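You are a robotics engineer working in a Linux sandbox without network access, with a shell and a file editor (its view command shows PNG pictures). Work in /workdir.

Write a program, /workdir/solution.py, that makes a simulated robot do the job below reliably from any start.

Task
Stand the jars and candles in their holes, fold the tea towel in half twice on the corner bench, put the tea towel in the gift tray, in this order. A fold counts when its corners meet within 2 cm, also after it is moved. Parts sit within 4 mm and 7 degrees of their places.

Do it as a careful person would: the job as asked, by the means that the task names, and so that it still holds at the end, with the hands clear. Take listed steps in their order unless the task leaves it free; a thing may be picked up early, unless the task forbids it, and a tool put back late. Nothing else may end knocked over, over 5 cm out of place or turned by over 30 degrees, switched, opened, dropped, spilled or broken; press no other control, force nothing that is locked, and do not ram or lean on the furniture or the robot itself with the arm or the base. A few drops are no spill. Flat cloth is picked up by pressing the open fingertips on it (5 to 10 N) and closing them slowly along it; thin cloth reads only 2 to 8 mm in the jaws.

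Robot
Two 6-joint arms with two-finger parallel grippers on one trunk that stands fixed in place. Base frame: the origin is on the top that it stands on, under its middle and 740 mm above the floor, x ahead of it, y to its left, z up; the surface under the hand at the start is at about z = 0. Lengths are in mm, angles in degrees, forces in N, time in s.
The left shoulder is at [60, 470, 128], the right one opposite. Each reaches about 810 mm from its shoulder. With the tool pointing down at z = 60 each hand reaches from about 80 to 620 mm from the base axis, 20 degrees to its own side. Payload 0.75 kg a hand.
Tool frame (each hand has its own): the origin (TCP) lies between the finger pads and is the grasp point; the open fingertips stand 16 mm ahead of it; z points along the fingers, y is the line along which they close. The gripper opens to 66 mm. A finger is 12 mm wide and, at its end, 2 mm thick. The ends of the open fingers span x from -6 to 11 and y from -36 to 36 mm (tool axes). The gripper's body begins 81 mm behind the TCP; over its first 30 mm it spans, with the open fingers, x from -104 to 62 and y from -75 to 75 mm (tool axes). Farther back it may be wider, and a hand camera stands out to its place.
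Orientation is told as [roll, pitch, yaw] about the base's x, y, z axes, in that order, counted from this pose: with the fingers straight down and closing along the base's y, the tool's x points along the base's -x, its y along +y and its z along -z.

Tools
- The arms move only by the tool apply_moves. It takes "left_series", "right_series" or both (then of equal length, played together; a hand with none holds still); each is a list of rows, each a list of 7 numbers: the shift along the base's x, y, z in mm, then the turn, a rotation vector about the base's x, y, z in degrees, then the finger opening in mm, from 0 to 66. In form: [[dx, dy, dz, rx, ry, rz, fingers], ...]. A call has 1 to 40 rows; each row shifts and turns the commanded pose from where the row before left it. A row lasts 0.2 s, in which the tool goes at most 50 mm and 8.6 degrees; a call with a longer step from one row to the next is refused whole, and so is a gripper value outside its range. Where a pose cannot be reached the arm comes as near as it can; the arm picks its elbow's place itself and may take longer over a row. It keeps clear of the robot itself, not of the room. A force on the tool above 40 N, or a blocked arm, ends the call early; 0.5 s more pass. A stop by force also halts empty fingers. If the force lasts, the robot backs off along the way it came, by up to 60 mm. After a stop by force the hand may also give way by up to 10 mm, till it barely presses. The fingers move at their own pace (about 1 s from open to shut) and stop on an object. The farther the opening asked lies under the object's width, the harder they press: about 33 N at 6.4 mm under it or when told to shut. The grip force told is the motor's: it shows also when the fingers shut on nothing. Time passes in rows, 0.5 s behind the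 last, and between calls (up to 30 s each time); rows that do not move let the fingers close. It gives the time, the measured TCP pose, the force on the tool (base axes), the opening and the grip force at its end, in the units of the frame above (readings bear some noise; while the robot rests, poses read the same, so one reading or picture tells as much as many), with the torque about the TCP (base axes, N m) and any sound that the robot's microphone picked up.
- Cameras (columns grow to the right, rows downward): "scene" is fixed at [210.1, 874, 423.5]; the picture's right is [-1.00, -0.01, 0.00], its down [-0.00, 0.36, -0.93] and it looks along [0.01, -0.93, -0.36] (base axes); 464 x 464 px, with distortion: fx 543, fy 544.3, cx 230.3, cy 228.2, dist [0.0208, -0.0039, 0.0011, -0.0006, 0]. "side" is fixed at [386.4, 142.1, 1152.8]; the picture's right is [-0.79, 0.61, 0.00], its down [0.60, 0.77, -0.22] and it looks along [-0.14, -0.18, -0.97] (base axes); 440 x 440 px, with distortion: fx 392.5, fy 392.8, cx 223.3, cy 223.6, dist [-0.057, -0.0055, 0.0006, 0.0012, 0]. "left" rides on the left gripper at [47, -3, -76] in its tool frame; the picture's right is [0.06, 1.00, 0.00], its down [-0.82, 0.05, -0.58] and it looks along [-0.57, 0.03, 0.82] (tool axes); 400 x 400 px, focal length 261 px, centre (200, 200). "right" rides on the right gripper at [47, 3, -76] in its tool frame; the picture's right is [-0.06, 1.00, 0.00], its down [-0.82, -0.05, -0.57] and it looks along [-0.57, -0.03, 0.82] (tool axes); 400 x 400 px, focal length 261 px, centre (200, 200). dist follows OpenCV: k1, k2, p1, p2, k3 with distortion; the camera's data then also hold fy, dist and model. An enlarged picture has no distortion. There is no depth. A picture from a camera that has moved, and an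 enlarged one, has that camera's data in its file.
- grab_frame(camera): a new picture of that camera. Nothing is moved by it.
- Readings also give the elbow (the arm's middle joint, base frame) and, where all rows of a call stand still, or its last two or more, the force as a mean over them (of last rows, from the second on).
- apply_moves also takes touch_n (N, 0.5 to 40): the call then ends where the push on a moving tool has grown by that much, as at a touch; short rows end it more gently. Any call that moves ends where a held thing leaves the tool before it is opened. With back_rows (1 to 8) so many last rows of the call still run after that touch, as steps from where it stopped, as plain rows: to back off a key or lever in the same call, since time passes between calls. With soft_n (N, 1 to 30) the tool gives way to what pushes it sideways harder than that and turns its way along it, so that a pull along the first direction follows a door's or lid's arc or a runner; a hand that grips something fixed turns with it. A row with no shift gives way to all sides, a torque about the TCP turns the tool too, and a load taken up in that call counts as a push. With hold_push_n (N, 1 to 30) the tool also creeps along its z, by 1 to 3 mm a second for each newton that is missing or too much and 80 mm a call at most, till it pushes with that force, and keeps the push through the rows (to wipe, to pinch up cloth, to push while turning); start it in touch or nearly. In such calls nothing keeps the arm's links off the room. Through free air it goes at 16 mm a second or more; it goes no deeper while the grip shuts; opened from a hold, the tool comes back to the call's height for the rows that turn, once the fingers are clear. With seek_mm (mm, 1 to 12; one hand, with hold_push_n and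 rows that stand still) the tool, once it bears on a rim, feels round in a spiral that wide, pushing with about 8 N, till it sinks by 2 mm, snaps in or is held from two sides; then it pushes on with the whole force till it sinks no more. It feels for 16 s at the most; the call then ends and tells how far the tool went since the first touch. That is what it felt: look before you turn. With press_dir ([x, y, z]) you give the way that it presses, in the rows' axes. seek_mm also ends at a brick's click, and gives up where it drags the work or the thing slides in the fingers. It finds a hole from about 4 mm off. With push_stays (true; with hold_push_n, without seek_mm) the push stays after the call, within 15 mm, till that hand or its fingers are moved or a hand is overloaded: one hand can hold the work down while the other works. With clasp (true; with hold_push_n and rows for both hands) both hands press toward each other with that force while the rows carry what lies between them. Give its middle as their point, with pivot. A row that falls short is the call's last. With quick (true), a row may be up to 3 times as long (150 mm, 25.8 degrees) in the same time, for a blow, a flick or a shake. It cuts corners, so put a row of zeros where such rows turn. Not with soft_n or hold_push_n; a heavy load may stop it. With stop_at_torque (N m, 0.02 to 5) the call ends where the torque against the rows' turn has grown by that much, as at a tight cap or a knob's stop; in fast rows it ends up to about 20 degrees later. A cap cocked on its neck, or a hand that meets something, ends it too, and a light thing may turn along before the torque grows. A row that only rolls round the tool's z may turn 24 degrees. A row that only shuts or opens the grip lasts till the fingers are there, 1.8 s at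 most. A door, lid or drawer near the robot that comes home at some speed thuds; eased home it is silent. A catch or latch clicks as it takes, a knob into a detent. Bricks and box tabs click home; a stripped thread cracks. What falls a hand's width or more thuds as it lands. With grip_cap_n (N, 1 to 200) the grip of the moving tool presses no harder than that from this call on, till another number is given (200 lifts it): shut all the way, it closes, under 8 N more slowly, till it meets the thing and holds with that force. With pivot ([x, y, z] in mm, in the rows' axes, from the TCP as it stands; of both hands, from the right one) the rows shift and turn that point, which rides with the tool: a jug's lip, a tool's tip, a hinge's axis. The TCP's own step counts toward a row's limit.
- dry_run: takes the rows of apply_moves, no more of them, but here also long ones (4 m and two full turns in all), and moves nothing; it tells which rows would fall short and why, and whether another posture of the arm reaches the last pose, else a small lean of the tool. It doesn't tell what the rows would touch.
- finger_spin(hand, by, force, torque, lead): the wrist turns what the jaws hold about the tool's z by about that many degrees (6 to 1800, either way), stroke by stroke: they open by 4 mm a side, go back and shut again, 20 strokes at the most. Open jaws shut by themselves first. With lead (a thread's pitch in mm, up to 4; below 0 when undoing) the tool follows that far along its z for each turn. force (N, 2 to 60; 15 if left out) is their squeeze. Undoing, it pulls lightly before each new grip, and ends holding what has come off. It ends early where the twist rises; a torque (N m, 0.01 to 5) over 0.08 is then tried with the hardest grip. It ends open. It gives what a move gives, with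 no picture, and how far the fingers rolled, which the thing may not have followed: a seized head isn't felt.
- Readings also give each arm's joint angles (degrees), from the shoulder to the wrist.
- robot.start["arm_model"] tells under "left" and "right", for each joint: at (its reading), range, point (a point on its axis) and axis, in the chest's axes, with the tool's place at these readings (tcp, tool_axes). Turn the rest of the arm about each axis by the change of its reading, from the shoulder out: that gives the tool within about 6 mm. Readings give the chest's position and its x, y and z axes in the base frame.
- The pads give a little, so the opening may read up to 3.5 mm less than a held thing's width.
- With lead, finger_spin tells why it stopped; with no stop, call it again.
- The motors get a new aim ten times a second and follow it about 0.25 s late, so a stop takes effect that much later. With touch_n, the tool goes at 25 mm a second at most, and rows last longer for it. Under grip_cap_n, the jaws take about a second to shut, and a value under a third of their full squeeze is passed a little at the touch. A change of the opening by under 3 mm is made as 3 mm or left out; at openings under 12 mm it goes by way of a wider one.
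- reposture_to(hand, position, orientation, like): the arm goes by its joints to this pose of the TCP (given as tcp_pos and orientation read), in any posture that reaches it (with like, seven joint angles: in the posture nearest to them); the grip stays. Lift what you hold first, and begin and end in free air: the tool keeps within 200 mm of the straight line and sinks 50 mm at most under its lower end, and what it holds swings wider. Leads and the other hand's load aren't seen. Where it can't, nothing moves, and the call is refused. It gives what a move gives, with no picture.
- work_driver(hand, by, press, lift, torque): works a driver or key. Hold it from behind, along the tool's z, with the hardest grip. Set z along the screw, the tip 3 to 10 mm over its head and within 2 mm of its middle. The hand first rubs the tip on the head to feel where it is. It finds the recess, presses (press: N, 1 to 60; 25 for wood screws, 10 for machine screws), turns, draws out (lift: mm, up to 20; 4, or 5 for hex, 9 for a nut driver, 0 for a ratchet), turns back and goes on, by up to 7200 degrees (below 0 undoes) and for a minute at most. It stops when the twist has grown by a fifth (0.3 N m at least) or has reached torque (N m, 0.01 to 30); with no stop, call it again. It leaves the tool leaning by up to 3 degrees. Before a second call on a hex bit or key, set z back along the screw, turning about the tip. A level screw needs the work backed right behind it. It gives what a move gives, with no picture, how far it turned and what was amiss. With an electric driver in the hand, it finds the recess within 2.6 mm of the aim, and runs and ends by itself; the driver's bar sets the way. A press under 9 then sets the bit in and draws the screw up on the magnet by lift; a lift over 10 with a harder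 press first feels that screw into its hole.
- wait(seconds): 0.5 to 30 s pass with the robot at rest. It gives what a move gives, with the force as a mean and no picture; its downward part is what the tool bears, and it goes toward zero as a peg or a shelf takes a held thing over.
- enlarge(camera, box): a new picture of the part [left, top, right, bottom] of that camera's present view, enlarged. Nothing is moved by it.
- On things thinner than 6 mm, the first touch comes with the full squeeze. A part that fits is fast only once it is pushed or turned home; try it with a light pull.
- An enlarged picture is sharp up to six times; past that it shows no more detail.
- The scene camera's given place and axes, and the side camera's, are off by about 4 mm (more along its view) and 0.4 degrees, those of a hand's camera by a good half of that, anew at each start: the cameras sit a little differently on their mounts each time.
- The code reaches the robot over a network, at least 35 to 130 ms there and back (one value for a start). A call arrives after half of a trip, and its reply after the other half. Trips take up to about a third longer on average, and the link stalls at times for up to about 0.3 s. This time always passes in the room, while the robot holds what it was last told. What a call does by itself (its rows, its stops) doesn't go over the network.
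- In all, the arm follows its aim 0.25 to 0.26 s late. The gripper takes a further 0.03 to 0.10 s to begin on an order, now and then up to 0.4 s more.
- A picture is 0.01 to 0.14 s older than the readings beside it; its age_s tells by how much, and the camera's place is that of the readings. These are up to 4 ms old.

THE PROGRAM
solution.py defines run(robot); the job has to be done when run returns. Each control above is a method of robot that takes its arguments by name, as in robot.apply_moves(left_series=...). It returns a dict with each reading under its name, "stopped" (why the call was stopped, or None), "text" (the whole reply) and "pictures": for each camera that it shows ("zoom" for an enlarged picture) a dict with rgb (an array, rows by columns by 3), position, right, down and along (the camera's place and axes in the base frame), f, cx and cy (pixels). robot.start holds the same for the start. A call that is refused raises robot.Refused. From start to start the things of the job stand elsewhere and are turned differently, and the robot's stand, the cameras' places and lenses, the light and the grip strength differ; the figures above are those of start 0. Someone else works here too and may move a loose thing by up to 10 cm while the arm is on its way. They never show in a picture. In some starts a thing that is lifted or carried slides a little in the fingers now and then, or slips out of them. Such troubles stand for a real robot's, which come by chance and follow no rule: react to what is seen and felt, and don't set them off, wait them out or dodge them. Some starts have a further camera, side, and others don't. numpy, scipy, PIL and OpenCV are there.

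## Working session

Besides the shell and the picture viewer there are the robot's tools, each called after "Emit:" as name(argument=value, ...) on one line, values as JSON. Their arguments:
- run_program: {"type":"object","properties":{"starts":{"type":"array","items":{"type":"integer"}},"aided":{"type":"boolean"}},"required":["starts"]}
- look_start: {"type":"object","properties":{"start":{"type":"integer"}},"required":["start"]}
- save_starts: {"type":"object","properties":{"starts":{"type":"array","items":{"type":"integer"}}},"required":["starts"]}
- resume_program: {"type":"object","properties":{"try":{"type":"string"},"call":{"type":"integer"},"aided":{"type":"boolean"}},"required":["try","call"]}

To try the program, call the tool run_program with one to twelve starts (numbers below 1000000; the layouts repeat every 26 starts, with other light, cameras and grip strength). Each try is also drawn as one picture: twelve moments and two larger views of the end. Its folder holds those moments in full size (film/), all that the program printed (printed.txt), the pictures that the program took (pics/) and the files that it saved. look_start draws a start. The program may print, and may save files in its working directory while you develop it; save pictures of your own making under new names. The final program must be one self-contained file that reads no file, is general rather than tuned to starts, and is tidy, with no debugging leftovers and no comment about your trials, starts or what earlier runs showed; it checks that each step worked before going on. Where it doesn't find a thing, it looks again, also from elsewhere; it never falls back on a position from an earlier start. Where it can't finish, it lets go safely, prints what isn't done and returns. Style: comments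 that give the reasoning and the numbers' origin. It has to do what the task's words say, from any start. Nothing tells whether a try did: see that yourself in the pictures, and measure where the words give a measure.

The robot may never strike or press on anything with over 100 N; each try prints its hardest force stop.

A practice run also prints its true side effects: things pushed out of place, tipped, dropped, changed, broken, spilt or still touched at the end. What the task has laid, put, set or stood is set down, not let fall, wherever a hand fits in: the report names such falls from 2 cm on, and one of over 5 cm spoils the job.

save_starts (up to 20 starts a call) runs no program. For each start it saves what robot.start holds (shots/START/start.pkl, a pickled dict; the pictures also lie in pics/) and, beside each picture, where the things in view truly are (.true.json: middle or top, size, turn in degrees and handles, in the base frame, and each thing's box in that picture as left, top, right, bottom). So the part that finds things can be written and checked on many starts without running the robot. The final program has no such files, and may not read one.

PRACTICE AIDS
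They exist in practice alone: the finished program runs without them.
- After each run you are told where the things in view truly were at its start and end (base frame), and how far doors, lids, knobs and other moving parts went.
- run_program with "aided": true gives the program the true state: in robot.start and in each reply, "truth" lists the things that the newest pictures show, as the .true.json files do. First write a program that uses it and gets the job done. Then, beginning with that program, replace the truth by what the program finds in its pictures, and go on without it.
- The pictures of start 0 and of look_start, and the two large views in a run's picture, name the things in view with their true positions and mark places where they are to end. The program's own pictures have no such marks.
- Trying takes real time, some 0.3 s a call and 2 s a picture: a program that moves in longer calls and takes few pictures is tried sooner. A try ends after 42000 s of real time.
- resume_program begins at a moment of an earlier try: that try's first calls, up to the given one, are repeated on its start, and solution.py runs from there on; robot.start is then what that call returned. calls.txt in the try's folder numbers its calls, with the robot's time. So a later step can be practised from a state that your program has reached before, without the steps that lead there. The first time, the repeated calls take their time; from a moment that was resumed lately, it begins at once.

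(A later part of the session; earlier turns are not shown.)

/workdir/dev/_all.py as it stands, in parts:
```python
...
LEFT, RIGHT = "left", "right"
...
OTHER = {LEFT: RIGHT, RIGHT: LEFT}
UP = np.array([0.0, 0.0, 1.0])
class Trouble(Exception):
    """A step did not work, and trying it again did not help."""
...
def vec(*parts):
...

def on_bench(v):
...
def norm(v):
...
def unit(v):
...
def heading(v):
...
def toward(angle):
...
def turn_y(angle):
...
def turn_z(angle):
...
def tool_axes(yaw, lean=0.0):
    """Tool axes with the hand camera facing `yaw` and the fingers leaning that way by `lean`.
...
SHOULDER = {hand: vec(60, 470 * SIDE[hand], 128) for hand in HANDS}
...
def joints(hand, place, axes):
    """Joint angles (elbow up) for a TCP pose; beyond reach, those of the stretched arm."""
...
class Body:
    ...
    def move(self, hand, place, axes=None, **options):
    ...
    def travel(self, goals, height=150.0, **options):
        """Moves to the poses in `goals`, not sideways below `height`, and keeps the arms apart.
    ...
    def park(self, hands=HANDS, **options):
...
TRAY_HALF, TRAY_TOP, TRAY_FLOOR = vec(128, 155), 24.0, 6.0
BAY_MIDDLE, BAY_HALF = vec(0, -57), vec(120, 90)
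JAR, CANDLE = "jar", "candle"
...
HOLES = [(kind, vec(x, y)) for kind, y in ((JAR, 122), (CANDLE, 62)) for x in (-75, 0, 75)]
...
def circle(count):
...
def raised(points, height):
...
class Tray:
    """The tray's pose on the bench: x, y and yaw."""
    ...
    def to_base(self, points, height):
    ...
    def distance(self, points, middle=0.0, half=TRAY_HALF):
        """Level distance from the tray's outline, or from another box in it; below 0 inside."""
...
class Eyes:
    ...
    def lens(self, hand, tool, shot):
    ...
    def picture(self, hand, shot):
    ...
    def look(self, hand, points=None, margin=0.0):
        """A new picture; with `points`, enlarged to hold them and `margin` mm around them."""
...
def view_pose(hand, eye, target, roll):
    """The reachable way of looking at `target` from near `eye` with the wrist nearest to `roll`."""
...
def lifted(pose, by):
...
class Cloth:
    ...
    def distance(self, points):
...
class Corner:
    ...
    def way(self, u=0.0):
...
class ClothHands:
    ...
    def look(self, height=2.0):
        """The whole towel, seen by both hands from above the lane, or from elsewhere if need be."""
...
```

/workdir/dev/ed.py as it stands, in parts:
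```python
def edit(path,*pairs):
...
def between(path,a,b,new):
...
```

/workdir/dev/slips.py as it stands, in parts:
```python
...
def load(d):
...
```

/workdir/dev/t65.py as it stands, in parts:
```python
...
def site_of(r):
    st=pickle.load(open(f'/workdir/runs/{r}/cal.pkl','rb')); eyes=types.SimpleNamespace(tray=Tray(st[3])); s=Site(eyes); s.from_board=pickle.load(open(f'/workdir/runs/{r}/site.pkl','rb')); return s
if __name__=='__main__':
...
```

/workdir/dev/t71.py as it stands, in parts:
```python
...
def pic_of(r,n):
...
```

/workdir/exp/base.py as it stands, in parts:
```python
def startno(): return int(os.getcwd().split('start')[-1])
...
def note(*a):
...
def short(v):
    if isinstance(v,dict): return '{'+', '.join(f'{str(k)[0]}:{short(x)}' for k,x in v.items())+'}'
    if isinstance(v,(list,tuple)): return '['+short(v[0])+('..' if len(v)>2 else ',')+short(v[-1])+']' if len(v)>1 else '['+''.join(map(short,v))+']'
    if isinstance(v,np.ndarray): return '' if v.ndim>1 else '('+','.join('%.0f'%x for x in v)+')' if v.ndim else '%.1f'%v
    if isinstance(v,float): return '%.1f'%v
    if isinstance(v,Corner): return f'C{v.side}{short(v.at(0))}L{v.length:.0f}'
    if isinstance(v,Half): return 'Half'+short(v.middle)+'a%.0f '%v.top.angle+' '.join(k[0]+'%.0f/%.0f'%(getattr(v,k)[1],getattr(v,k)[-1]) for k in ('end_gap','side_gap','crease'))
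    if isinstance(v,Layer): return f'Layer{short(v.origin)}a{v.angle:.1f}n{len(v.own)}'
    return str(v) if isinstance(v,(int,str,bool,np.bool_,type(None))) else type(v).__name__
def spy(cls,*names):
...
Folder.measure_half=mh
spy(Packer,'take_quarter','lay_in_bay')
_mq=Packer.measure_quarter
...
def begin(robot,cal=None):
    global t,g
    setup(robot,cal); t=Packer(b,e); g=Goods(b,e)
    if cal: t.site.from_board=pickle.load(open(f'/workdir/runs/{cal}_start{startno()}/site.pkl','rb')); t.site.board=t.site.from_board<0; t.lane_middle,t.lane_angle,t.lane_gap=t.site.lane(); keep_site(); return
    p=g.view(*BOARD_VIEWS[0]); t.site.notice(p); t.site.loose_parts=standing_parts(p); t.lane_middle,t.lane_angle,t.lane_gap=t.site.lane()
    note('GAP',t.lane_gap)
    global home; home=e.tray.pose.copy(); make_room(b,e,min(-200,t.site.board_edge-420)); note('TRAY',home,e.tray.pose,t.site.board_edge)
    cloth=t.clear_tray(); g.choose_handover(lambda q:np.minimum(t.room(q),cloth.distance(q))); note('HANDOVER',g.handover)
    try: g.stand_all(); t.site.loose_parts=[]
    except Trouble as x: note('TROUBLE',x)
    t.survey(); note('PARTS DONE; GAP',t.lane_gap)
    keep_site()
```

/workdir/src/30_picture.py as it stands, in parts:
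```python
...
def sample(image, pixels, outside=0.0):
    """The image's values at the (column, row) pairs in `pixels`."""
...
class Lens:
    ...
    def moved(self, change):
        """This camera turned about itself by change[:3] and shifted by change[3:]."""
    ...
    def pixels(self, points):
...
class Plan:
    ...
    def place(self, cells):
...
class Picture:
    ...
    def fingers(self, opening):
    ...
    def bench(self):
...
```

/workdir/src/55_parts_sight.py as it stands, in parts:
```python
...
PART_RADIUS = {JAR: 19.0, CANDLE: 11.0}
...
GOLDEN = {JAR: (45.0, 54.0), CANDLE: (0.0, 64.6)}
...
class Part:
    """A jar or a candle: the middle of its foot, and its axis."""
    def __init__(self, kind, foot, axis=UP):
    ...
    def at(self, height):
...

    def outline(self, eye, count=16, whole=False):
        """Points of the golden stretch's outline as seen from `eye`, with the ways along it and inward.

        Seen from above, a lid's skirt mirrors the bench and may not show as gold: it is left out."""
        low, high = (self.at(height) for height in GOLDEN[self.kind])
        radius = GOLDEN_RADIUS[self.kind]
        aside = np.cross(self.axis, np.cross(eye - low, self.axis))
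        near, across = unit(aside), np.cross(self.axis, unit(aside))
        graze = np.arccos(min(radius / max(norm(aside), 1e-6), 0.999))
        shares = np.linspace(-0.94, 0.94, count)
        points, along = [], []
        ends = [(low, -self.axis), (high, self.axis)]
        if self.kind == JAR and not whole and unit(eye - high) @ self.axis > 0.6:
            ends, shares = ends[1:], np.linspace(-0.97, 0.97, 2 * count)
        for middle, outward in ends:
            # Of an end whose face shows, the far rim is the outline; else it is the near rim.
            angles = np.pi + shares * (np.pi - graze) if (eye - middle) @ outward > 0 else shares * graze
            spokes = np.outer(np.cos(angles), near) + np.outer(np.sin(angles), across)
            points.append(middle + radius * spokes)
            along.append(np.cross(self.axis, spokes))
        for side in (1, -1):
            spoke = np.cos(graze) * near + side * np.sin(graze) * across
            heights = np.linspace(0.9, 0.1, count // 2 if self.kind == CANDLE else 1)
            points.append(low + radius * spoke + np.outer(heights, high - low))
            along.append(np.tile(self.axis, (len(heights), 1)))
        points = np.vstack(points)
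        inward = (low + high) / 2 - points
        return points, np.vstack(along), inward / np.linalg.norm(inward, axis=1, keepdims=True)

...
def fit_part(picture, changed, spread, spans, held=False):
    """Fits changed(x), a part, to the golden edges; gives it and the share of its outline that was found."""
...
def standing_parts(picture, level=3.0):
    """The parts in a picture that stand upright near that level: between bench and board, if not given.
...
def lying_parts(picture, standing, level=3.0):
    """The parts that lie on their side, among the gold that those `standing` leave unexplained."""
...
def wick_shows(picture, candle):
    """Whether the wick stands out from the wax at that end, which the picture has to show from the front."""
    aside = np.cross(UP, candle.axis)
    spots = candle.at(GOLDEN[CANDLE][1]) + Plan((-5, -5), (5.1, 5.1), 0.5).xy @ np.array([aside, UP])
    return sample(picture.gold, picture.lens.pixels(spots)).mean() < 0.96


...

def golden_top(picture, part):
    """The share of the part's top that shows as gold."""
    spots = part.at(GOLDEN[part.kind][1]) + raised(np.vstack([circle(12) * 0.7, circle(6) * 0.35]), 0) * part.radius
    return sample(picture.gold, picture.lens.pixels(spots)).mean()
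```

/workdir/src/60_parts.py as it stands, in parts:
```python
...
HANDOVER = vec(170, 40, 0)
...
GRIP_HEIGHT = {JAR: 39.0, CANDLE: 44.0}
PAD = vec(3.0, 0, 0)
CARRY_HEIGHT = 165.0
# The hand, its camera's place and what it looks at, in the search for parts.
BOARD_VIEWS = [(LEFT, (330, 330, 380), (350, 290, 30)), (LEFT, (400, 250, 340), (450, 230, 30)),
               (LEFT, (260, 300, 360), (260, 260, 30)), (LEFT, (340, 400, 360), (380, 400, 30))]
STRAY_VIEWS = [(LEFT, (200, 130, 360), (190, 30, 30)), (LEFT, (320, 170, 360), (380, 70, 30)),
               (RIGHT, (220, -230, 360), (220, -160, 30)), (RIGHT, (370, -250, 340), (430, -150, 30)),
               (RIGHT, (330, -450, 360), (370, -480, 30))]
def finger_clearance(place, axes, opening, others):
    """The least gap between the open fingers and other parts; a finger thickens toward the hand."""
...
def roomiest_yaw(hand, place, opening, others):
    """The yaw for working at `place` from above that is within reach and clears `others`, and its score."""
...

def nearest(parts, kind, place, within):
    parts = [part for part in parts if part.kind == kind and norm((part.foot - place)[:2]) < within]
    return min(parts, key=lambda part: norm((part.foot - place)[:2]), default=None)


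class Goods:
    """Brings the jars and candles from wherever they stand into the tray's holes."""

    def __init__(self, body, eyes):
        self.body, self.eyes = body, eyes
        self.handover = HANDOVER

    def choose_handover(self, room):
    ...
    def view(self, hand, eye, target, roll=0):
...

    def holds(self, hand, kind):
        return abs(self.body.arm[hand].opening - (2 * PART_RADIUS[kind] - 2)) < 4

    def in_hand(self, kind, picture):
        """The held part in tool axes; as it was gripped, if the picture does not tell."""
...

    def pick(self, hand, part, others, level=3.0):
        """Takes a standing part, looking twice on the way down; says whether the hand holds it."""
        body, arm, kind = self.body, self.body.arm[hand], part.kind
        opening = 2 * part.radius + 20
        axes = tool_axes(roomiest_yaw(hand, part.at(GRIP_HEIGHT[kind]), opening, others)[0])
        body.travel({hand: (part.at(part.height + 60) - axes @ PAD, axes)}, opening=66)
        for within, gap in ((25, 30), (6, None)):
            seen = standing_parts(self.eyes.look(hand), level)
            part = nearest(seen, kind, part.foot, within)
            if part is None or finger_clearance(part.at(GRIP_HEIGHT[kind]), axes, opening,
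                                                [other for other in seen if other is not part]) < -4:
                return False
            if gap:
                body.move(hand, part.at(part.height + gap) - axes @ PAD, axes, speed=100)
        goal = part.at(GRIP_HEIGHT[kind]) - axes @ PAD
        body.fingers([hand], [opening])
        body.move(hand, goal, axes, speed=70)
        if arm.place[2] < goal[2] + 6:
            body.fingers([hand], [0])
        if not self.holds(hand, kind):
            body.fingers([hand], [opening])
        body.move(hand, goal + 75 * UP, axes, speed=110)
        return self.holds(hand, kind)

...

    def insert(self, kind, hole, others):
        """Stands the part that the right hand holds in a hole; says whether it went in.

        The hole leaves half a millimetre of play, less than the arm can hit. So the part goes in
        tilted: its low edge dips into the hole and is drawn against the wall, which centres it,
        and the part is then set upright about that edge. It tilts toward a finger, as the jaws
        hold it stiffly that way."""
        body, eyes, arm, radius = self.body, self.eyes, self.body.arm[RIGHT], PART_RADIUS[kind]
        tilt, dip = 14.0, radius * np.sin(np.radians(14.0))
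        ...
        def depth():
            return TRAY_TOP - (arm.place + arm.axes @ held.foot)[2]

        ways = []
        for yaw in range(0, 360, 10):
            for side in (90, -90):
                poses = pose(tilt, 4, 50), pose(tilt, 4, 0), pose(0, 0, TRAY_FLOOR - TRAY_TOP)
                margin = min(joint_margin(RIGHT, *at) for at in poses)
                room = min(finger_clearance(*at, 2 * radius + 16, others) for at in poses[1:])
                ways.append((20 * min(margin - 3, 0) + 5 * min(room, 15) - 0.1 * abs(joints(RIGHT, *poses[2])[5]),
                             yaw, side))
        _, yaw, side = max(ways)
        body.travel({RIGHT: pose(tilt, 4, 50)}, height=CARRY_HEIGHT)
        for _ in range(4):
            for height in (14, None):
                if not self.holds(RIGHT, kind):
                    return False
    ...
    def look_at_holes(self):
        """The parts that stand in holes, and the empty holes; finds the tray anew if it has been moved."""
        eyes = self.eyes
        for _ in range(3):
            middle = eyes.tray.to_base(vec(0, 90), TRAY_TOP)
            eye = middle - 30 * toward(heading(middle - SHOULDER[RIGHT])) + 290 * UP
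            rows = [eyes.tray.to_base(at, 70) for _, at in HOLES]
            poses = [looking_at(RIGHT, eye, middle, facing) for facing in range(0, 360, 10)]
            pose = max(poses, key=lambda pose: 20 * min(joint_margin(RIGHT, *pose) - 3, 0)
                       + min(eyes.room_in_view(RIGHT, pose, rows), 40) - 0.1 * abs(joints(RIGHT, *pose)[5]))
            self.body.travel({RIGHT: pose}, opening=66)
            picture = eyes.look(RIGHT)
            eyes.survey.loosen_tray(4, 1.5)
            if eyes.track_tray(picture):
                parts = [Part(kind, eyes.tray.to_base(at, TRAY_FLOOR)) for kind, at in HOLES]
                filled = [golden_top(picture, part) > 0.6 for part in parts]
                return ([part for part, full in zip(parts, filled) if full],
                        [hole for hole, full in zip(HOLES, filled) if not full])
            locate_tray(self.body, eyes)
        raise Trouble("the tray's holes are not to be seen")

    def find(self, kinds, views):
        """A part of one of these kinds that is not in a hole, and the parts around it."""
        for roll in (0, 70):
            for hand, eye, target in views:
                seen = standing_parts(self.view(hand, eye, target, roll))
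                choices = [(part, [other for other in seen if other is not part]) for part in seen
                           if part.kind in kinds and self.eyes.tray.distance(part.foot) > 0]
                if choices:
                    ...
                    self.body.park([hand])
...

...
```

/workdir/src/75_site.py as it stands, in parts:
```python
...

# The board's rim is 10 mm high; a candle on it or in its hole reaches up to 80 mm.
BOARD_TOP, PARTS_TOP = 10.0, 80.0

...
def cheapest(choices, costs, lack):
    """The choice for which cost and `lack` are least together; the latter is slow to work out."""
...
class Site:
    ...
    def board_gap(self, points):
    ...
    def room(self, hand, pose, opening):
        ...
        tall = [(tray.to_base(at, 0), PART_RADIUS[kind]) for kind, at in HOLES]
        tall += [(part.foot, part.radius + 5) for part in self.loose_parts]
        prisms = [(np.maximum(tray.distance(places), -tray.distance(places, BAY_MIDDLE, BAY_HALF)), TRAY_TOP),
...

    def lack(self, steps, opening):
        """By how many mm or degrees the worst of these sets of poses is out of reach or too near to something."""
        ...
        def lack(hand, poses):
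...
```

```bash
cd /workdir && cat dev/ed.py && sed -n 1,40p src/40_tray.py && cat dev/build.py && cat dev/tail.sh && grep -n "class Spy" -A45 dev/*.py exp/*.py | head -80
```

```text
def edit(path,*pairs):
    s=open(path).read()
    for a,b in pairs:
        assert a in s,(path,a[:60]); s=s.replace(a,b)
    open(path,'w').write(s)
def between(path,a,b,new):
    s=open(path).read(); i=s.index(a); j=s.index(b,i) if b else len(s); open(path,'w').write(s[:i]+new+s[j:])


# ---------------------------------------------------------------- the gift tray

# Measured in pictures, in the tray's own frame: x across it, y toward the holes.
TRAY_HALF, TRAY_TOP, TRAY_FLOOR = vec(128, 155), 24.0, 6.0
BAY_MIDDLE, BAY_HALF = vec(0, -57), vec(120, 90)
JAR, CANDLE = "jar", "candle"
HOLE_RADIUS = {JAR: 19.5, CANDLE: 11.5}
HOLES = [(kind, vec(x, y)) for kind, y in ((JAR, 122), (CANDLE, 62)) for x in (-75, 0, 75)]


def box_sides(middle, half, count):
    """Points along a rectangle's sides and the outward normal at each."""
    points, normals = [], []
    for normal in ((1, 0), (0, 1), (-1, 0), (0, -1)):
        for share in np.linspace(-0.95, 0.95, count):
            points.append(middle + half * (vec(normal) + share * vec(normal[::-1])))
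            normals.append(normal)
    return np.array(points), np.array(normals, float)


def circle(count):
    angles = np.linspace(0, 2 * np.pi, count, endpoint=False)
    return np.stack([np.cos(angles), np.sin(angles)], 1)


def raised(points, height):
    points = np.asarray(points, float)
    return np.concatenate([points[..., :2], np.broadcast_to(height, points.shape[:-1])[..., None]], -1)


class Tray:
    """The tray's pose on the bench: x, y and yaw."""

    def __init__(self, pose):
        self.pose = vec(pose)

    def to_base(self, points, height):
        return raised(points, height) @ turn_z(self.pose[2]).T + vec(self.pose[:2], 0)
import sys,glob
# build.py [exp.py]: concatenates src parts (+ an experiment / the dev wrapper) into solution.py
parts=sorted(glob.glob('/workdir/src/*.py'))
txt=''.join(open(p).read() for p in parts)
for a in sys.argv[1:]:
    txt+="\n\nimport sys; sys.path.insert(0,'/workdir/dev')\nfrom devlib import *\n"+open(a).read()
if len(sys.argv)>1: txt+='''
_run=run
def run(robot):
    try: _run(robot)
    except Exception:
        import traceback; open('notes.txt','a').write('CRASH '+traceback.format_exc()[-900:]); print('crash')
'''
open('/workdir/solution.py','w').write(txt)
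compile(txt,'solution.py','exec')
#!/bin/bash
# tail.sh RUN [starts]: the notes after the parts
r=$1; shift; for d in $(ls -d /workdir/runs/${r}_start* | sort -V); do s=${d##*start}; if [ $# -gt 0 ] && ! echo " $* " | grep -q " $s "; then continue; fi; echo "== $s"; sed -n "/${FROM:-PARTS DONE}/,\$p" $d/notes.txt | sed 's/ open [0-9.]* [0-9.]*$/ &/; s/stopped in row/row/; s/Half([^ ]* e[^ ]* s[^ ]* c[^ ]* ->/->/' | cut -c1-${W:-170}; done
dev/devlib.py:4:class Spy:
dev/devlib.py-5-    def __init__(s,robot,savepics=False):
dev/devlib.py-6-        s._r=robot; s.start=robot.start; s.Refused=robot.Refused; s.truth=robot.start.get('truth'); s.n=0; s.np=0
dev/devlib.py-7-        s.f=open('log.txt','w',buffering=1); s.clock=robot.start.get('clock',0); s.last=robot.start; s.savepics=savepics; s.tag=''
dev/devlib.py-8-    def log(s,*a): print(*a,file=s.f)
dev/devlib.py-9-    def __getattr__(s,name):
dev/devlib.py-10-        fn=getattr(s._r,name)
dev/devlib.py-11-        def call(**kw):
dev/devlib.py-12-            s.n+=1
dev/devlib.py-13-            try: r=fn(**kw)
dev/devlib.py-14-            except s.Refused as e:
dev/devlib.py-15-                s.log(f'#{s.n} {name} REFUSED {e}'); raise
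dev/devlib.py-16-            s.truth=r.get('truth',s.truth)
dev/devlib.py-17-            if 'clock' in r:
dev/devlib.py-18-                s.clock=r['clock']; s.last=r
dev/devlib.py-19-                with open('moves.pkl','ab') as f: pickle.dump((name,kw,{k:v for k,v in r.items() if k not in('pictures','text','truth')}),f)
dev/devlib.py-20-                o={k:(len(v) if k.endswith('series') else v) for k,v in kw.items()}
dev/devlib.py-21-                hs=[h for h in('left','right') if h+'_series' in kw] or ['left','right']
dev/devlib.py-22-                s.log(f'#{s.n} t={s.clock} {name[:5]}',' '.join(f'{k[:6]}={v}' for k,v in o.items()),' | '.join(f"{h[0]} {r[h+'_tcp_pos']} {r[h+'_orientation']} F{r[h+'_wrist_force']} o{r[h+'_opening']} g{r[h+'_grasp_force']}" for h in hs))
dev/devlib.py-23-                extra=[l for l in r['text'].split('\n') if not l.startswith(('clock','left_','right_','chest','left joints','right joints'))]
dev/devlib.py-24-                if extra: s.log('   TEXT',extra)
dev/devlib.py-25-            if r.get('pictures'):
dev/devlib.py-26-                s.np+=1; p=list(r['pictures'].values())[0]
dev/devlib.py-27-                s.log(f'#{s.n} pic {s.np} {kw} {s.tag}')
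dev/devlib.py-28-                pickle.dump(dict(pic={k:v for k,v in p.items() if k!='rgb'},kw=kw,tag=s.tag,call=s.n,last={k:v for k,v in s.last.items() if k not in('pictures','text','truth','arm_model')},truth=s.truth),open(f'p{s.np:03d}.pkl','wb'))
dev/devlib.py-29-                cv2.imwrite(f'p{s.np:03d}.png',p['rgb'][:,:,::-1])
dev/devlib.py-30-            return r
dev/devlib.py-31-        return call
dev/devlib.py-32-    def thing(s,name): return [t for t in s.truth if t['name']==name]
dev/devlib.py-33-    def corners(s): return np.array(s.thing('tea towel')[0]['own_corners'])
dev/devlib.py-34-    def towel(s,msg=''):
dev/devlib.py-35-        t=s.thing('tea towel')[0]; m=f"   towel {msg} {[[int(v) for v in c] for c in t['own_corners']]} open {t['lies_open']} top {t['top_z']} "+str({k:v for k,v in t.items() if k not in('name','own_corners','lies_open','top_z','corners','box','centre')} or '')
dev/devlib.py-36-        s.log(m); print(m); return t
dev/devlib.py-37-    def zoomat(s,cam,p,half):
dev/devlib.py-38-        c=s.start['pictures'].get(cam) if cam in('scene','side') else None
dev/devlib.py-39-        if c is None:
dev/devlib.py-40-            c=s.grab_frame(camera=cam)['pictures'][cam]
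dev/devlib.py-41-            if cam in ('scene','side'): s.start['pictures'][cam]=c
dev/devlib.py-42-        q=np.array([c['right'],c['down'],c['along']])@(np.array(p)-c['position']); u=c['f']*q[:2]/q[2]+[c['cx'],c['cy']]; r=c['f']*half/q[2]
dev/devlib.py-43-        W=c['rgb'].shape[0]; r=min(r,W/2-1); u=np.clip(u,r,W-r)
dev/devlib.py-44-        return s.enlarge(camera=cam,box=[int(v) for v in(u[0]-r,u[1]-r,u[0]+r,u[1]+r)])
```

```bash
cd /workdir && cp -r src src_bak_094 && cat > /tmp/e1.py <<'EOF'
import sys; sys.path.insert(0,'dev')
from ed import *
P='src/60_parts.py'
edit(P,
('''PAD = vec(3.0, 0, 0)
''','''# A lying part is taken near its middle, with the TCP so high that the fingertips just clear the bench.
LYING_GRIP, LYING_GRIP_RISE = {JAR: 30.0, CANDLE: 38.0}, 21.0
PAD = vec(3.0, 0, 0)
'''),
('''def nearest(parts, kind, place, within):
    parts = [part for part in parts if part.kind == kind and norm((part.foot - place)[:2]) < within]
    return min(parts, key=lambda part: norm((part.foot - place)[:2]), default=None)
''','''def nearest(parts, place, within, kinds=(JAR, CANDLE)):
    parts = [part for part in parts if part.kind in kinds and norm((part.middle - place)[:2]) < within]
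    return min(parts, key=lambda part: norm((part.middle - place)[:2]), default=None)


def upright_axes(held, yaw):
    """Tool axes that hold the part upright, however it has tilted in the fingers."""
    return tool_axes(yaw) @ turn_y(np.degrees(np.arctan2(held.axis[0], -held.axis[2])))
'''),
('''    def __init__(self, body, eyes):
        self.body, self.eyes = body, eyes
        self.handover = HANDOVER
''','''    def __init__(self, body, eyes, site):
        self.body, self.eyes, self.site = body, eyes, site
        self.handover = HANDOVER
        self.seated, self.mishaps = [], []
'''),
('''    def holds(self, hand, kind):''','''    def level_at(self, place):
        """The height of what a part rests on at that place."""
        tray = self.eyes.tray
        if tray.distance(place) < 0:
            return TRAY_FLOOR if tray.distance(place, BAY_MIDDLE, BAY_HALF) < 0 else TRAY_TOP
        return BOARD_FLOOR if self.site.board_gap(place) < 0 else 0.0

    def holds(self, hand, kind):'''),
)
between(P,'    def pick(self','    def insert(self','''    def grip(self, hand, kind, pose, opening):
        """Lowers the hand over a part, shuts it and lifts it; says whether it holds the part."""
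        body = self.body
        body.fingers([hand], [opening])
        body.move(hand, *pose, speed=70)
        if body.arm[hand].place[2] < pose[0][2] + 6:
            body.fingers([hand], [0])
        if not self.holds(hand, kind):
            body.fingers([hand], [opening])
        body.move(hand, *lifted(pose, 75), speed=110)
        return self.holds(hand, kind)

    def pick(self, hand, part, others):
        """Takes a standing part, looking twice on the way down; says whether the hand holds it."""
        body, kind = self.body, part.kind
        opening, level = 2 * part.radius + 20, max(self.level_at(part.foot), 3.0)
        axes = tool_axes(roomiest_yaw(hand, part.at(GRIP_HEIGHT[kind]), opening, others)[0])
        body.travel({hand: (part.at(part.height + 60) - axes @ PAD, axes)}, opening=66)
        for within, gap in ((30, 30), (6, None)):
            seen = standing_parts(self.eyes.look(hand), level)
            part = nearest(seen, part.middle, within, [kind])
            if part is None or finger_clearance(part.at(GRIP_HEIGHT[kind]), axes, opening,
                                                [other for other in seen if other is not part]) < -4:
                return False
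            if gap:
                body.move(hand, part.at(part.height + gap) - axes @ PAD, axes, speed=100)
        return self.grip(hand, kind, (part.at(GRIP_HEIGHT[kind]) - axes @ PAD, axes), opening)

    def let_go(self, hand, kind):
        """Eases the arm's strain, so that the hand stays put as it opens, and draws it off along the fingers."""
        arm = self.body.arm[hand]
        self.body.move(hand, arm.place - UP, bearing=True)
        self.body.fingers([hand], [2 * PART_RADIUS[kind] + 16])
        self.body.move(hand, arm.place + 70 * unit(UP - arm.axes[:, 2]), speed=90)

    def set_down(self, hand, kind, pose):
        """Lowers the hand till the bench bears the part, as it should in that pose, and lets go."""
        arm = self.body.arm[hand]
        for depth in (1, 5, 9):
            self.body.move(hand, *lifted(pose, -depth), speed=40, bearing=True)
            if arm.place[2] > pose[0][2] - depth + 2 and arm.force[2] > 6:
                break
        self.let_go(hand, kind)

    def put_down(self, hand, kind):
        """Stands the held part at the handover; says whether it was still in the hand."""
        yaw = heading(self.handover - SHOULDER[hand])
        self.body.travel({hand: (self.handover + (GRIP_HEIGHT[kind] + 35) * UP, tool_axes(yaw))}, height=CARRY_HEIGHT)
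        if not self.holds(hand, kind):
            return False
        held = self.in_hand(kind, self.eyes.look(hand))
        axes = upright_axes(held, yaw)
        self.set_down(hand, kind, (self.handover - axes @ held.foot, axes))
        return True

    def roomiest(self, ways, opening):
        """Of (cost, hand, pose), the one that is cheap, within reach and clear, also on the way down to it."""
        return cheapest(ways, [way[0] for way in ways], lambda way: 20 * self.site.lack(
            [{way[1]: lifted(way[2], rise)} for rise in (4, 90)], opening))[1:]

    def wick_up(self, candle):
        """The lying candle with its axis toward the wick, by a look at the end that faces a hand."""
        hand = hand_for(candle.middle)
        if candle.axis @ (SHOULDER[hand] - candle.middle) < 0:
            candle = candle.reversed()
        end = candle.at(GOLDEN[CANDLE][1])
        self.body.travel({hand: view_pose(hand, end + 130 * candle.axis + 170 * UP, end, 0)}, opening=66)
        return candle if wick_shows(self.eyes.look(hand, [candle.foot, end], 20), candle) else candle.reversed()

    def stand_up(self, part, others):
        """Stands a lying part at the handover; says whether it got there.

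        So near to the bench the hand cannot lie level. It takes the part leaning from its top end,
        and sets it down leaning the rest of the quarter turn the other way. Where there is no room
        for that, it first lays the part at the handover, its top toward the hand's own shoulder."""
        body, kind, opening = self.body, part.kind, 2 * part.radius + 24
        part = self.wick_up(part) if kind == CANDLE else part
        self.site.loose_parts = others + [known for known in self.site.loose_parts if not nearest([known], part.middle, 25)]
        grip = raised(part.at(LYING_GRIP[kind]), self.level_at(part.middle) + LYING_GRIP_RISE)
        slants = [(cost, tool_axes(heading(part.axis) + facing, lean))
                  for cost, facing, lean in ((0, 0, -33), (20, 180, 48), (120, 0, 0), (120, 180, 0))]
        hand, (place, axes) = self.roomiest([(cost + 10 * (hand != hand_for(grip)), hand, (grip - axes @ PAD, axes))
                                             for hand in HANDS for cost, axes in slants], opening)
        body.park([OTHER[hand]])
        body.travel({hand: (place + 60 * UP, axes)}, opening=66)
        if not self.grip(hand, kind, (place, axes), opening):
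            return False
        held = Part(kind, (part.foot - place) @ axes, part.axis @ axes)
        if held.lying:
            turned = turn_z(heading(SHOULDER[hand] - self.handover) - heading(part.axis)) @ axes
            pose = self.handover + part.radius * UP - turned @ held.middle, turned
        else:
            turns = [upright_axes(held, yaw) for yaw in range(0, 360, 15)]
            poses = [(self.handover - turned @ held.foot, turned) for turned in turns]
            pose = self.roomiest([(0.1 * abs(joints(hand, *pose)[5]), hand, pose) for pose in poses], opening)[1]
        body.travel({hand: lifted(pose, 30)}, height=CARRY_HEIGHT)
        if not self.holds(hand, kind):
            return False
        self.set_down(hand, kind, pose)
        body.park([hand], opening=66)
        return True

''')
edit(P,
('def insert(self, kind, hole, others):','def insert(self, kind, hole):'),
('2 * radius + 16, others) for at','2 * radius + 16, self.seated) for at'),
('''"""The parts that stand in holes, and the empty holes; finds the tray anew if it has been moved."""''',
 '''"""Notes the parts that stand in holes, and gives the other holes; finds the tray anew if it has been moved."""'''),
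('''                filled = [golden_top(picture, part) > 0.6 for part in parts]
                return ([part for part, full in zip(parts, filled) if full],
                        [hole for hole, full in zip(HOLES, filled) if not full])
''','''                self.seated = [part for part in parts if stands_at(picture, part)]
                return [hole for hole, part in zip(HOLES, parts) if part not in self.seated]
'''))
between(P,'    def find(self',None,'''    def loose_in(self, picture, level=3.0):
        """The parts out of their holes that the picture shows steeply enough to place them."""
        standing = standing_parts(picture, level)
        return [part for part in standing + lying_parts(picture, standing + self.seated, level)
                if not nearest(self.seated, part.middle, 20) and norm((part.middle - picture.lens.place)[:2]) < 280]

    def inspect(self, place):
        """The loose parts in a picture from straight above that place."""
        hand, level = hand_for(place), self.level_at(place)
        self.body.park([OTHER[hand]])
        eye = raised(place, 290) - 10 * toward(heading(place - SHOULDER[hand]))
        return self.loose_in(self.view(hand, eye, raised(place, level)), level)

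    def find(self, kinds, views):
        """A part of one of these kinds that is not in a hole, and the parts around it.

        What blocks the handover goes first, then what the fingers have most room round."""
        def trouble(part):
            return part.lying + sum(norm((part.middle - place)[:2]) < 40 for place in self.mishaps)

        def score(part):
            room = roomiest_yaw(hand_for(part.foot), raised(part.middle, 45), 2 * part.radius + 20,
                                [other for other in seen if other is not part])[1]
            return room - 60 * trouble(part) + 200 * (norm((part.middle - self.handover)[:2]) < 110)

        for roll in (0, 70):
            for hand, eye, target in views:
                self.body.park([OTHER[hand]])
                seen = self.loose_in(self.view(hand, eye, target, roll))
                for part in sorted((part for part in seen if part.kind in kinds), key=score, reverse=True):
                    if trouble(part) or self.level_at(part.middle) > BOARD_FLOOR:
                        seen = self.inspect(part.middle)
                        part = nearest(seen, part.middle, 50, kinds)
                    if part:
                        return part, [other for other in seen if other is not part]
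        raise Trouble("no further jar or candle is to be seen")

    def bring(self, part, others, hole):
        """Takes a standing part into a hole; says whether that worked.

        One that is found on the tray may lean on a hole's rim, so it is stood on the bench first."""
        hand, kind = hand_for(part.foot), part.kind
        if hand == LEFT or self.eyes.tray.distance(part.foot) < 0:
            if hand == LEFT:
                self.site.loose_parts = others
            self.body.park([OTHER[hand]])
            if not (self.pick(hand, part, others + self.seated) and self.put_down(hand, kind)):
                return False
            part, others = Part(kind, self.handover), []
        self.body.park([LEFT], opening=66)
        if not self.pick(RIGHT, part, others + self.seated):
            return False
        if self.insert(kind, hole):
            return True
        if self.holds(RIGHT, kind):
            self.put_down(RIGHT, kind)
        return False

    def stand_all(self):
        """Fills all holes, and looks after each part whether it stands in its hole."""
        tidy = True
        for _ in range(20):
            empty = self.look_at_holes()
            if not empty:
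                self.site.loose_parts = []
                return
            # After a mishap a part may be anywhere on the way, and must not be left in the way.
            part, others = self.find({kind for kind, _ in empty},
                                     BOARD_VIEWS + STRAY_VIEWS if tidy else STRAY_VIEWS + BOARD_VIEWS)
            if part.lying:
                tidy, done = False, self.stand_up(part, others)
            else:
                tidy = done = self.bring(part, others, next(at for kind, at in empty if kind == part.kind))
            if not done:
                self.mishaps.append(part.middle)
        raise Trouble("not all jars and candles stand in their holes")
''')
edit(P,('''def nearest(parts''','''def hand_for(place):
    """The right hand, which serves the tray, takes whatever it reaches well."""
    return LEFT if place[1] > 90 or norm((place - SHOULDER[RIGHT])[:2]) > 590 else RIGHT


def nearest(parts'''))
edit('src/75_site.py',("""# The board's rim is 10 mm high; a candle on it or in its hole reaches up to 80 mm.
BOARD_TOP, PARTS_TOP = 10.0, 80.0""","""# The board's floor and rim are 6 and 10 mm high; a candle on it or in its hole reaches up to 80 mm.
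BOARD_FLOOR, BOARD_TOP, PARTS_TOP = 6.0, 10.0, 80.0"""),("[(part.foot, part.radius + 5) for","[(part.middle, part.radius + 5) for"))
S='src/55_parts_sight.py'
edit(S,('''    def outline(self, eye''','''    def reversed(self):
        """The part with its golden stretch in the same place, the other way round."""
        return Part(self.kind, self.at(sum(GOLDEN[self.kind])), -self.axis)

    def outline(self, eye'''),
('''    aside = np.cross(UP, candle.axis)
''','''    candle = fit_part(picture, lambda x: Part(CANDLE, candle.foot + on_bench(x), turn_z(x[2]) @ candle.axis),
                      [5, 5, 5], (12, 8, 5, 3))[0]
    aside = np.cross(UP, candle.axis)
'''))
between(S,'def golden_top(',None,'''def stands_at(picture, part):
    """Whether the picture shows the part's golden top where it would be."""
    spots = part.at(GOLDEN[part.kind][1]) + raised(np.vstack([circle(12) * 0.7, circle(6) * 0.35]), 0) * part.radius
    if sample(picture.gold, picture.lens.pixels(spots)).mean() < 0.6:
        return False
    found, share = fit_part(picture, lambda x: Part(part.kind, part.foot + on_bench(x)), [6, 6], (7, 5, 3, 2))
    return share < 0.3 or norm(found.foot - part.foot) < 5
''')
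edit('exp/base.py',('g=Goods(b,e)','g=Goods(b,e,t.site)'),('g.stand_all(); t.site.loose_parts=[]','g.stand_all()'),
("    if isinstance(v,Layer):","    if isinstance(v,Part): return v.kind+short(v.middle)+('L%.0f'%heading(v.axis) if v.lying else '')\n    if isinstance(v,Layer):"),
("spy(Packer,'take_quarter'","spy(Goods,'stand_up','wick_up','inspect')\nspy(Packer,'take_quarter'"))
EOF
python3 /tmp/e1.py && cat dev/t71.py | head -30; grep -n "golden_top\|\.put_down\|nearest(" src/*.py | grep -v 60_parts
```

```text
from looks import *
import glob,time
def pic_of(r,n):
    d=pickle.load(open(f'/workdir/runs/{r}/k{n:03d}.pkl','rb')); rgb=cv2.imread(f'/workdir/runs/{r}/p{n:03d}.png')[:,:,::-1]
    return Picture(d['hand'],rgb,Lens(*d['lens']),d['tool'],d['opening'],d['tint']),d['truth']
if __name__=='__main__':
  for r,ns in (('093_start3',(47,48,53,98,99,100,101,102,103,104)),('093_start16',(80,81,82,83,111,115,116,117)),('093_start24',(37,38,39,40,41,42,43,44))):
    for n in ns:
        p,T=pic_of(r,n); t0=time.time(); st=standing_parts(p); ly=lying_parts(p,st)
        print(r,n,'standing',[(q.kind[0],*q.foot[:2].round().astype(int).tolist()) for q in st if abs(q.foot[1])<250],'lying',[(q.kind[0],q.middle[:2].round().tolist(),int(heading(q.axis))) for q in ly],[t['centre'][:2] for t in T if t.get('tilt',0)>45],'%.1f'%(time.time()-t0))
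```

```bash
cd /workdir && python3 dev/build.py && cat > dev/t72.py <<'EOF'
from t71 import *
import os
for r in sorted(glob.glob('/workdir/runs/093_start*')):
    r=os.path.basename(r); tp=pickle.load(open(f'/workdir/runs/{r}/cal.pkl','rb'))[3]; out=[]
    for f in sorted(glob.glob(f'/workdir/runs/{r}/k*.pkl')):
        n=int(f[-7:-4]); p,T=pic_of(r,n)
        if p.hand!=RIGHT or abs(p.lens.place[2]-314)>14 or p.lens.focal>270 or n<12 or p.lens.place[1]>-200: continue
        tray=Tray(tp); s=''
        for kind,at in HOLES:
            part=Part(kind,tray.to_base(at,TRAY_FLOOR))
            true=any(t['name'].find(kind)>=0 and 'centre' in t and norm(vec(t['centre'][:2])-part.foot[:2])<6 for t in T)
            f_,sh=fit_part(p, lambda x: Part(part.kind, part.foot + on_bench(x)), [6, 6], (7, 5, 3, 2))
            if true or stands_at(p,part): s+=' %s%d%d:%.0f/%.1f'%(kind[0],true,stands_at(p,part),norm(f_.foot-part.foot),sh)
        out.append(f'{n}{s}')
    print(r,' | '.join(out[-3:]))
EOF
cd dev && python3 t72.py
```

```text
093_start10 67 j11:1/1.0 j11:1/0.9 c11:1/0.6 c11:0/0.6 | 81 j11:1/1.0 j11:1/0.9 c11:1/0.6 c11:0/0.6 c11:1/0.5 | 92 j11:1/1.0 j11:1/0.9 j11:1/1.0 c11:2/0.6 c11:2/0.6 c11:1/0.5
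093_start15 65 j01:1/1.0 j01:2/1.0 c01:1/0.5 c01:2/0.5 | 76 j01:0/1.0 j01:1/0.9 c01:1/0.6 c01:0/0.9 c01:2/0.7 | 86 j01:0/1.0 j01:1/0.9 j01:1/1.0 c01:1/0.6 c01:0/0.8 c01:2/0.6
093_start16 
093_start19 62 j11:2/0.9 j11:2/0.7 j11:1/1.0 c11:2/0.6 | 72 j11:2/0.9 j11:2/0.8 j11:1/0.9 c11:2/0.6 c11:1/0.7 | 82 j11:1/0.9 j11:2/0.7 j11:0/0.9 c11:2/0.6 c11:1/0.7 c11:1/0.4
093_start24 91 c11:2/0.6 | 96 c11:2/0.6 | 101 c11:2/0.6
093_start3 68 j11:0/1.0 c11:1/0.6 c11:1/0.7 | 78 j11:0/1.0 j11:1/1.0 c11:1/0.6 c11:1/0.6 | 88 j11:1/1.0 j11:0/1.0 c11:2/0.5 c11:1/0.7 c11:1/0.5
093_start7 61 j11:1/1.0 c11:1/0.5 c11:2/0.4 c11:0/0.6 | 71 j11:1/0.9 j01:0/1.0 c11:1/0.6 c11:2/0.4 c11:1/0.5 | 82 j11:1/0.8 j01:1/1.0 j11:0/1.0 c11:1/0.5 c11:2/0.4 c11:1/0.6
```

```bash
cd /workdir && cat > exp/n1.py <<'EOF'
import random
def parts_line(): return ' '.join('%s(%d,%d,%d)t%d'%(x['name'][0],*x['centre'],x.get('tilt',0)) for x in S.truth if ('jar' in x['name'] or 'candle' in x['name']) and 'centre' in x and not ('hole' in x['name']))
def run(robot):
    rnd=random.Random(startno()); left=[3]
    _pick=Goods.pick
    def pick(self,hand,part,others):
        r=_pick(self,hand,part,others); note('pick',hand,short(part),r)
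        if r and left[0] and rnd.random()<0.45 and not getattr(self,'_just',0):
            left[0]-=1; a=b.arm[hand]; goal=self.handover if hand==LEFT else e.tray.to_base(vec(0,0),0)
            f=rnd.uniform(0,0.8); p=raised(a.place+f*(goal-a.place),rnd.uniform(120,165))
            b.move(hand,p); b.fingers([hand],[66]); b.fingers([hand],[0]); note('DROP',part.kind,short(p))
        return r
    Goods.pick=pick
    _find=Goods.find
    def find(self,*a):
        r=_find(self,*a); note('find',short(r[0]),'pic',S.np,parts_line() if r[0].lying else ''); return r
    Goods.find=find
    spy(Goods,'insert')
    try: begin(robot)
    except Trouble as x: note('TROUBLE',x)
EOF
python3 dev/build.py exp/base.py exp/n1.py
```

```text
(no output)
```

Emit:
run_program(starts=[3,10,16,24], aided=true)

```text
start 3: the program ran to its end; ended at 599 s after 425 calls; force stops 0; side effects: none; picture: runs/095_start3/film.png
truly, at the start (base frame, mm): gift tray middle [389.0, -252.0, 12.0], turned -177.0 degrees; jam jar middle [246.0, 367.0, 33.0], turned -112.0 degrees; jam jar middle [315.0, 356.0, 33.0], turned -85.0 degrees; jam jar middle [380.0, 349.0, 33.0], turned 136.0 degrees; beeswax candle middle [409.0, 283.0, 41.0], turned -6.0 degrees; beeswax candle middle [296.0, 307.0, 41.0], turned 82.0 degrees; beeswax candle middle [365.0, 292.0, 41.0], turned 23.0 degrees; tea towel middle [388.0, -16.0, 22.0], its own corners [[412.0, 101.0, 2.0], [337.0, -28.0, 1.0], [403.0, -121.0, 7.0], [478.0, 27.0, 1.0]], 24% lying open; corner bench top [300.0, -22.0, 0.0], turned -90.0 degrees; gift tray top [386.0, -195.0, 6.0], turned -177.0 degrees; plywood goods board middle [318.0, 325.0, 5.0], turned -85.0 degrees; green t-shirt middle [378.0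, 510.0, 35.0], its own corners (two of the hem, then the upper outer ends) [[281.0, 489.0, 2.0], [371.0, 475.0, 1.0], [450.0, 439.0, 1.0], [344.0, 608.0, 1.0]], the middle of its top edge [476.0, 549.0, 8.0], 22% lying open
truly, at the end (base frame, mm): gift tray middle [413.0, -358.0, 12.0], turned -177.0 degrees; jam jar middle [345.0, -484.0, 33.0], turned 137.0 degrees; jam jar middle [420.0, -480.0, 33.0], turned 148.0 degrees; jam jar middle [494.0, -475.0, 33.0], turned -70.0 degrees; beeswax candle middle [492.0, -416.0, 41.0], turned -131.0 degrees; beeswax candle middle [342.0, -425.0, 41.0], turned -19.0 degrees; beeswax candle middle [417.0, -420.0, 41.0], turned -115.0 degrees; tea towel middle [388.0, -17.0, 20.0], its own corners [[412.0, 101.0, 2.0], [337.0, -28.0, 1.0], [385.0, -149.0, 1.0], [478.0, 27.0, 1.0]], 25% lying open; corner bench top [300.0, -22.0, 0.0], turned -90.0 degrees; gift tray top [409.0, -301.0, 6.0], turned -177.0 degrees; plywood goods board middle [318.0, 326.0, 5.0], turned -85.0 degrees

start 10: the program ran to its end; ended at 589 s after 406 calls; force stops 0; side effects: none; picture: runs/095_start10/film.png
truly, at the start (base frame, mm): gift tray middle [358.0, -174.0, 12.0], turned 144.0 degrees; jam jar middle [310.0, 367.0, 33.0], turned -83.0 degrees; jam jar middle [384.0, 376.0, 33.0], turned -83.0 degrees; jam jar middle [458.0, 396.0, 33.0], turned 84.0 degrees; beeswax candle middle [355.0, 316.0, 41.0], turned -87.0 degrees; beeswax candle middle [416.0, 328.0, 41.0], turned 104.0 degrees; beeswax candle middle [496.0, 300.0, 41.0], turned 111.0 degrees; tea towel middle [421.0, 91.0, 24.0], its own corners [[440.0, 201.0, 1.0], [372.0, 74.0, 3.0], [413.0, -22.0, 1.0], [511.0, 130.0, 22.0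]], 18% lying open; corner bench top [350.0, 28.0, 0.0], turned -90.0 degrees; gift tray top [391.0, -128.0, 6.0], turned 144.0 degrees; plywood goods board middle [388.0, 344.0, 5.0], turned -83.0 degrees
truly, at the end (base frame, mm): gift tray middle [408.0, -345.0, 12.0], turned 146.0 degrees; jam jar middle [402.0, -488.0, 33.0], turned 172.0 degrees; jam jar middle [339.0, -446.0, 33.0], turned 162.0 degrees; jam jar middle [278.0, -403.0, 33.0], turned -41.0 degrees; beeswax candle middle [373.0, -396.0, 41.0], turned -121.0 degrees; beeswax candle middle [312.0, -354.0, 41.0], turned -13.0 degrees; beeswax candle middle [435.0, -438.0, 41.0], turned 4.0 degrees; tea towel middle [421.0, 91.0, 24.0], its own corners [[440.0, 201.0, 1.0], [372.0, 74.0, 3.0], [413.0, -23.0, 1.0], [511.0, 130.0, 22.0]], 18% lying open; corner bench top [350.0, 28.0, 0.0], turned -90.0 degrees; gift tray top [441.0, -298.0, 6.0], turned 146.0 degrees; plywood goods board middle [388.0, 345.0, 5.0], turned -83.0 degrees

start 16: the program ran to its end; ended at 754 s after 491 calls; force stops 0; side effects: none; picture: runs/095_start16/film.png
truly, at the start (base frame, mm): gift tray middle [321.0, -162.0, 12.0], turned -94.0 degrees; jam jar middle [277.0, 342.0, 33.0], turned 0.0 degrees; jam jar middle [330.0, 344.0, 33.0], turned -90.0 degrees; jam jar middle [419.0, 352.0, 33.0], turned 56.0 degrees; beeswax candle middle [288.0, 282.0, 41.0], turned -113.0 degrees; beeswax candle middle [347.0, 260.0, 41.0], turned 5.0 degrees; beeswax candle middle [461.0, 228.0, 35.0], turned 69.0 degrees; tea towel middle [380.0, -6.0, 30.0], its own corners [[411.0, 95.0, 2.0], [327.0, -15.0, 1.0], [387.0, -140.0, 25.0], [457.0, 54.0, 1.0]], 22% lying open; corner bench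 top [300.0, -22.0, 0.0], turned -90.0 degrees; gift tray top [264.0, -158.0, 6.0], turned -94.0 degrees; plywood goods board middle [330.0, 312.0, 5.0], turned -90.0 degrees; green t-shirt middle [379.0, 510.0, 35.0], its own corners (two of the hem, then the upper outer ends) [[281.0, 488.0, 2.0], [371.0, 475.0, 1.0], [450.0, 439.0, 1.0], [344.0, 608.0, 1.0]], the middle of its top edge [476.0, 549.0, 8.0], 22% lying open
truly, at the end (base frame, mm): gift tray middle [454.0, -366.0, 12.0], turned -90.0 degrees; jam jar middle [576.0, -367.0, 33.0], turned -145.0 degrees; jam jar middle [577.0, -292.0, 33.0], turned 133.0 degrees; jam jar middle [575.0, -442.0, 33.0], turned -19.0 degrees; beeswax candle middle [515.0, -441.0, 41.0], turned 134.0 degrees; beeswax candle middle [516.0, -367.0, 41.0], turned -96.0 degrees; beeswax candle middle [517.0, -292.0, 41.0], turned -29.0 degrees; tea towel middle [402.0, -20.0, 15.0], its own corners [[400.0, 95.0, 2.0], [327.0, -12.0, 3.0], [447.0, -167.0, 1.0], [457.0, 54.0, 3.0]], 29% lying open; corner bench top [300.0, -22.0, 0.0], turned -90.0 degrees; gift tray top [397.0, -365.0, 6.0], turned -90.0 degrees; plywood goods board middle [330.0, 312.0, 5.0], turned -90.0 degrees

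start 24: the program ran to its end; ended at 829 s after 501 calls; force stops 0; side effects: none; picture: runs/095_start24/film.png
truly, at the start (base frame, mm): gift tray middle [325.0, -204.0, 12.0], turned -122.0 degrees; jam jar middle [256.0, 344.0, 33.0], turned -90.0 degrees; jam jar middle [366.0, 283.0, 33.0], turned 83.0 degrees; jam jar middle [318.0, 339.0, 33.0], turned 87.0 degrees; beeswax candle middle [253.0, 258.0, 41.0], turned -178.0 degrees; beeswax candle middle [465.0, 238.0, 35.0], turned -145.0 degrees; beeswax candle middle [296.0, 281.0, 41.0], turned -100.0 degrees; tea towel middle [357.0, 26.0, 22.0], its own corners [[370.0, 144.0, 2.0], [300.0, 11.0, 1.0], [355.0, -52.0, 1.0], [417.0, 96.0, 1.0]], 22% lying open; corner bench top [300.0, -22.0, 0.0], turned -90.0 degrees; gift tray top [277.0, -174.0, 6.0], turned -122.0 degrees; plywood goods board middle [330.0, 312.0, 5.0], turned -90.0 degrees; green t-shirt middle [379.0, 510.0, 35.0], its own corners (two of the hem, then the upper outer ends) [[281.0, 488.0, 2.0], [371.0, 475.0, 1.0], [450.0, 439.0, 1.0], [344.0, 608.0, 1.0]], the middle of its top edge [476.0, 549.0, 8.0], 22% lying open
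truly, at the end (base frame, mm): gift tray middle [413.0, -344.0, 12.0], turned -121.0 degrees; jam jar middle [518.0, -407.0, 33.0], turned -47.0 degrees; jam jar middle [557.0, -343.0, 33.0], turned -164.0 degrees; jam jar middle [480.0, -471.0, 33.0], turned 26.0 degrees; beeswax candle middle [467.0, -376.0, 41.0], turned 41.0 degrees; beeswax candle middle [505.0, -312.0, 41.0], turned 110.0 degrees; beeswax candle middle [428.0, -441.0, 41.0], turned 143.0 degrees; tea towel middle [357.0, 26.0, 22.0], its own corners [[370.0, 144.0, 2.0], [300.0, 11.0, 1.0], [355.0, -52.0, 1.0], [417.0, 96.0, 1.0]], 22% lying open; corner bench top [300.0, -22.0, 0.0], turned -90.0 degrees; gift tray top [365.0, -314.0, 6.0], turned -121.0 degrees; plywood goods board middle [330.0, 312.0, 5.0], turned -90.0 degrees
```

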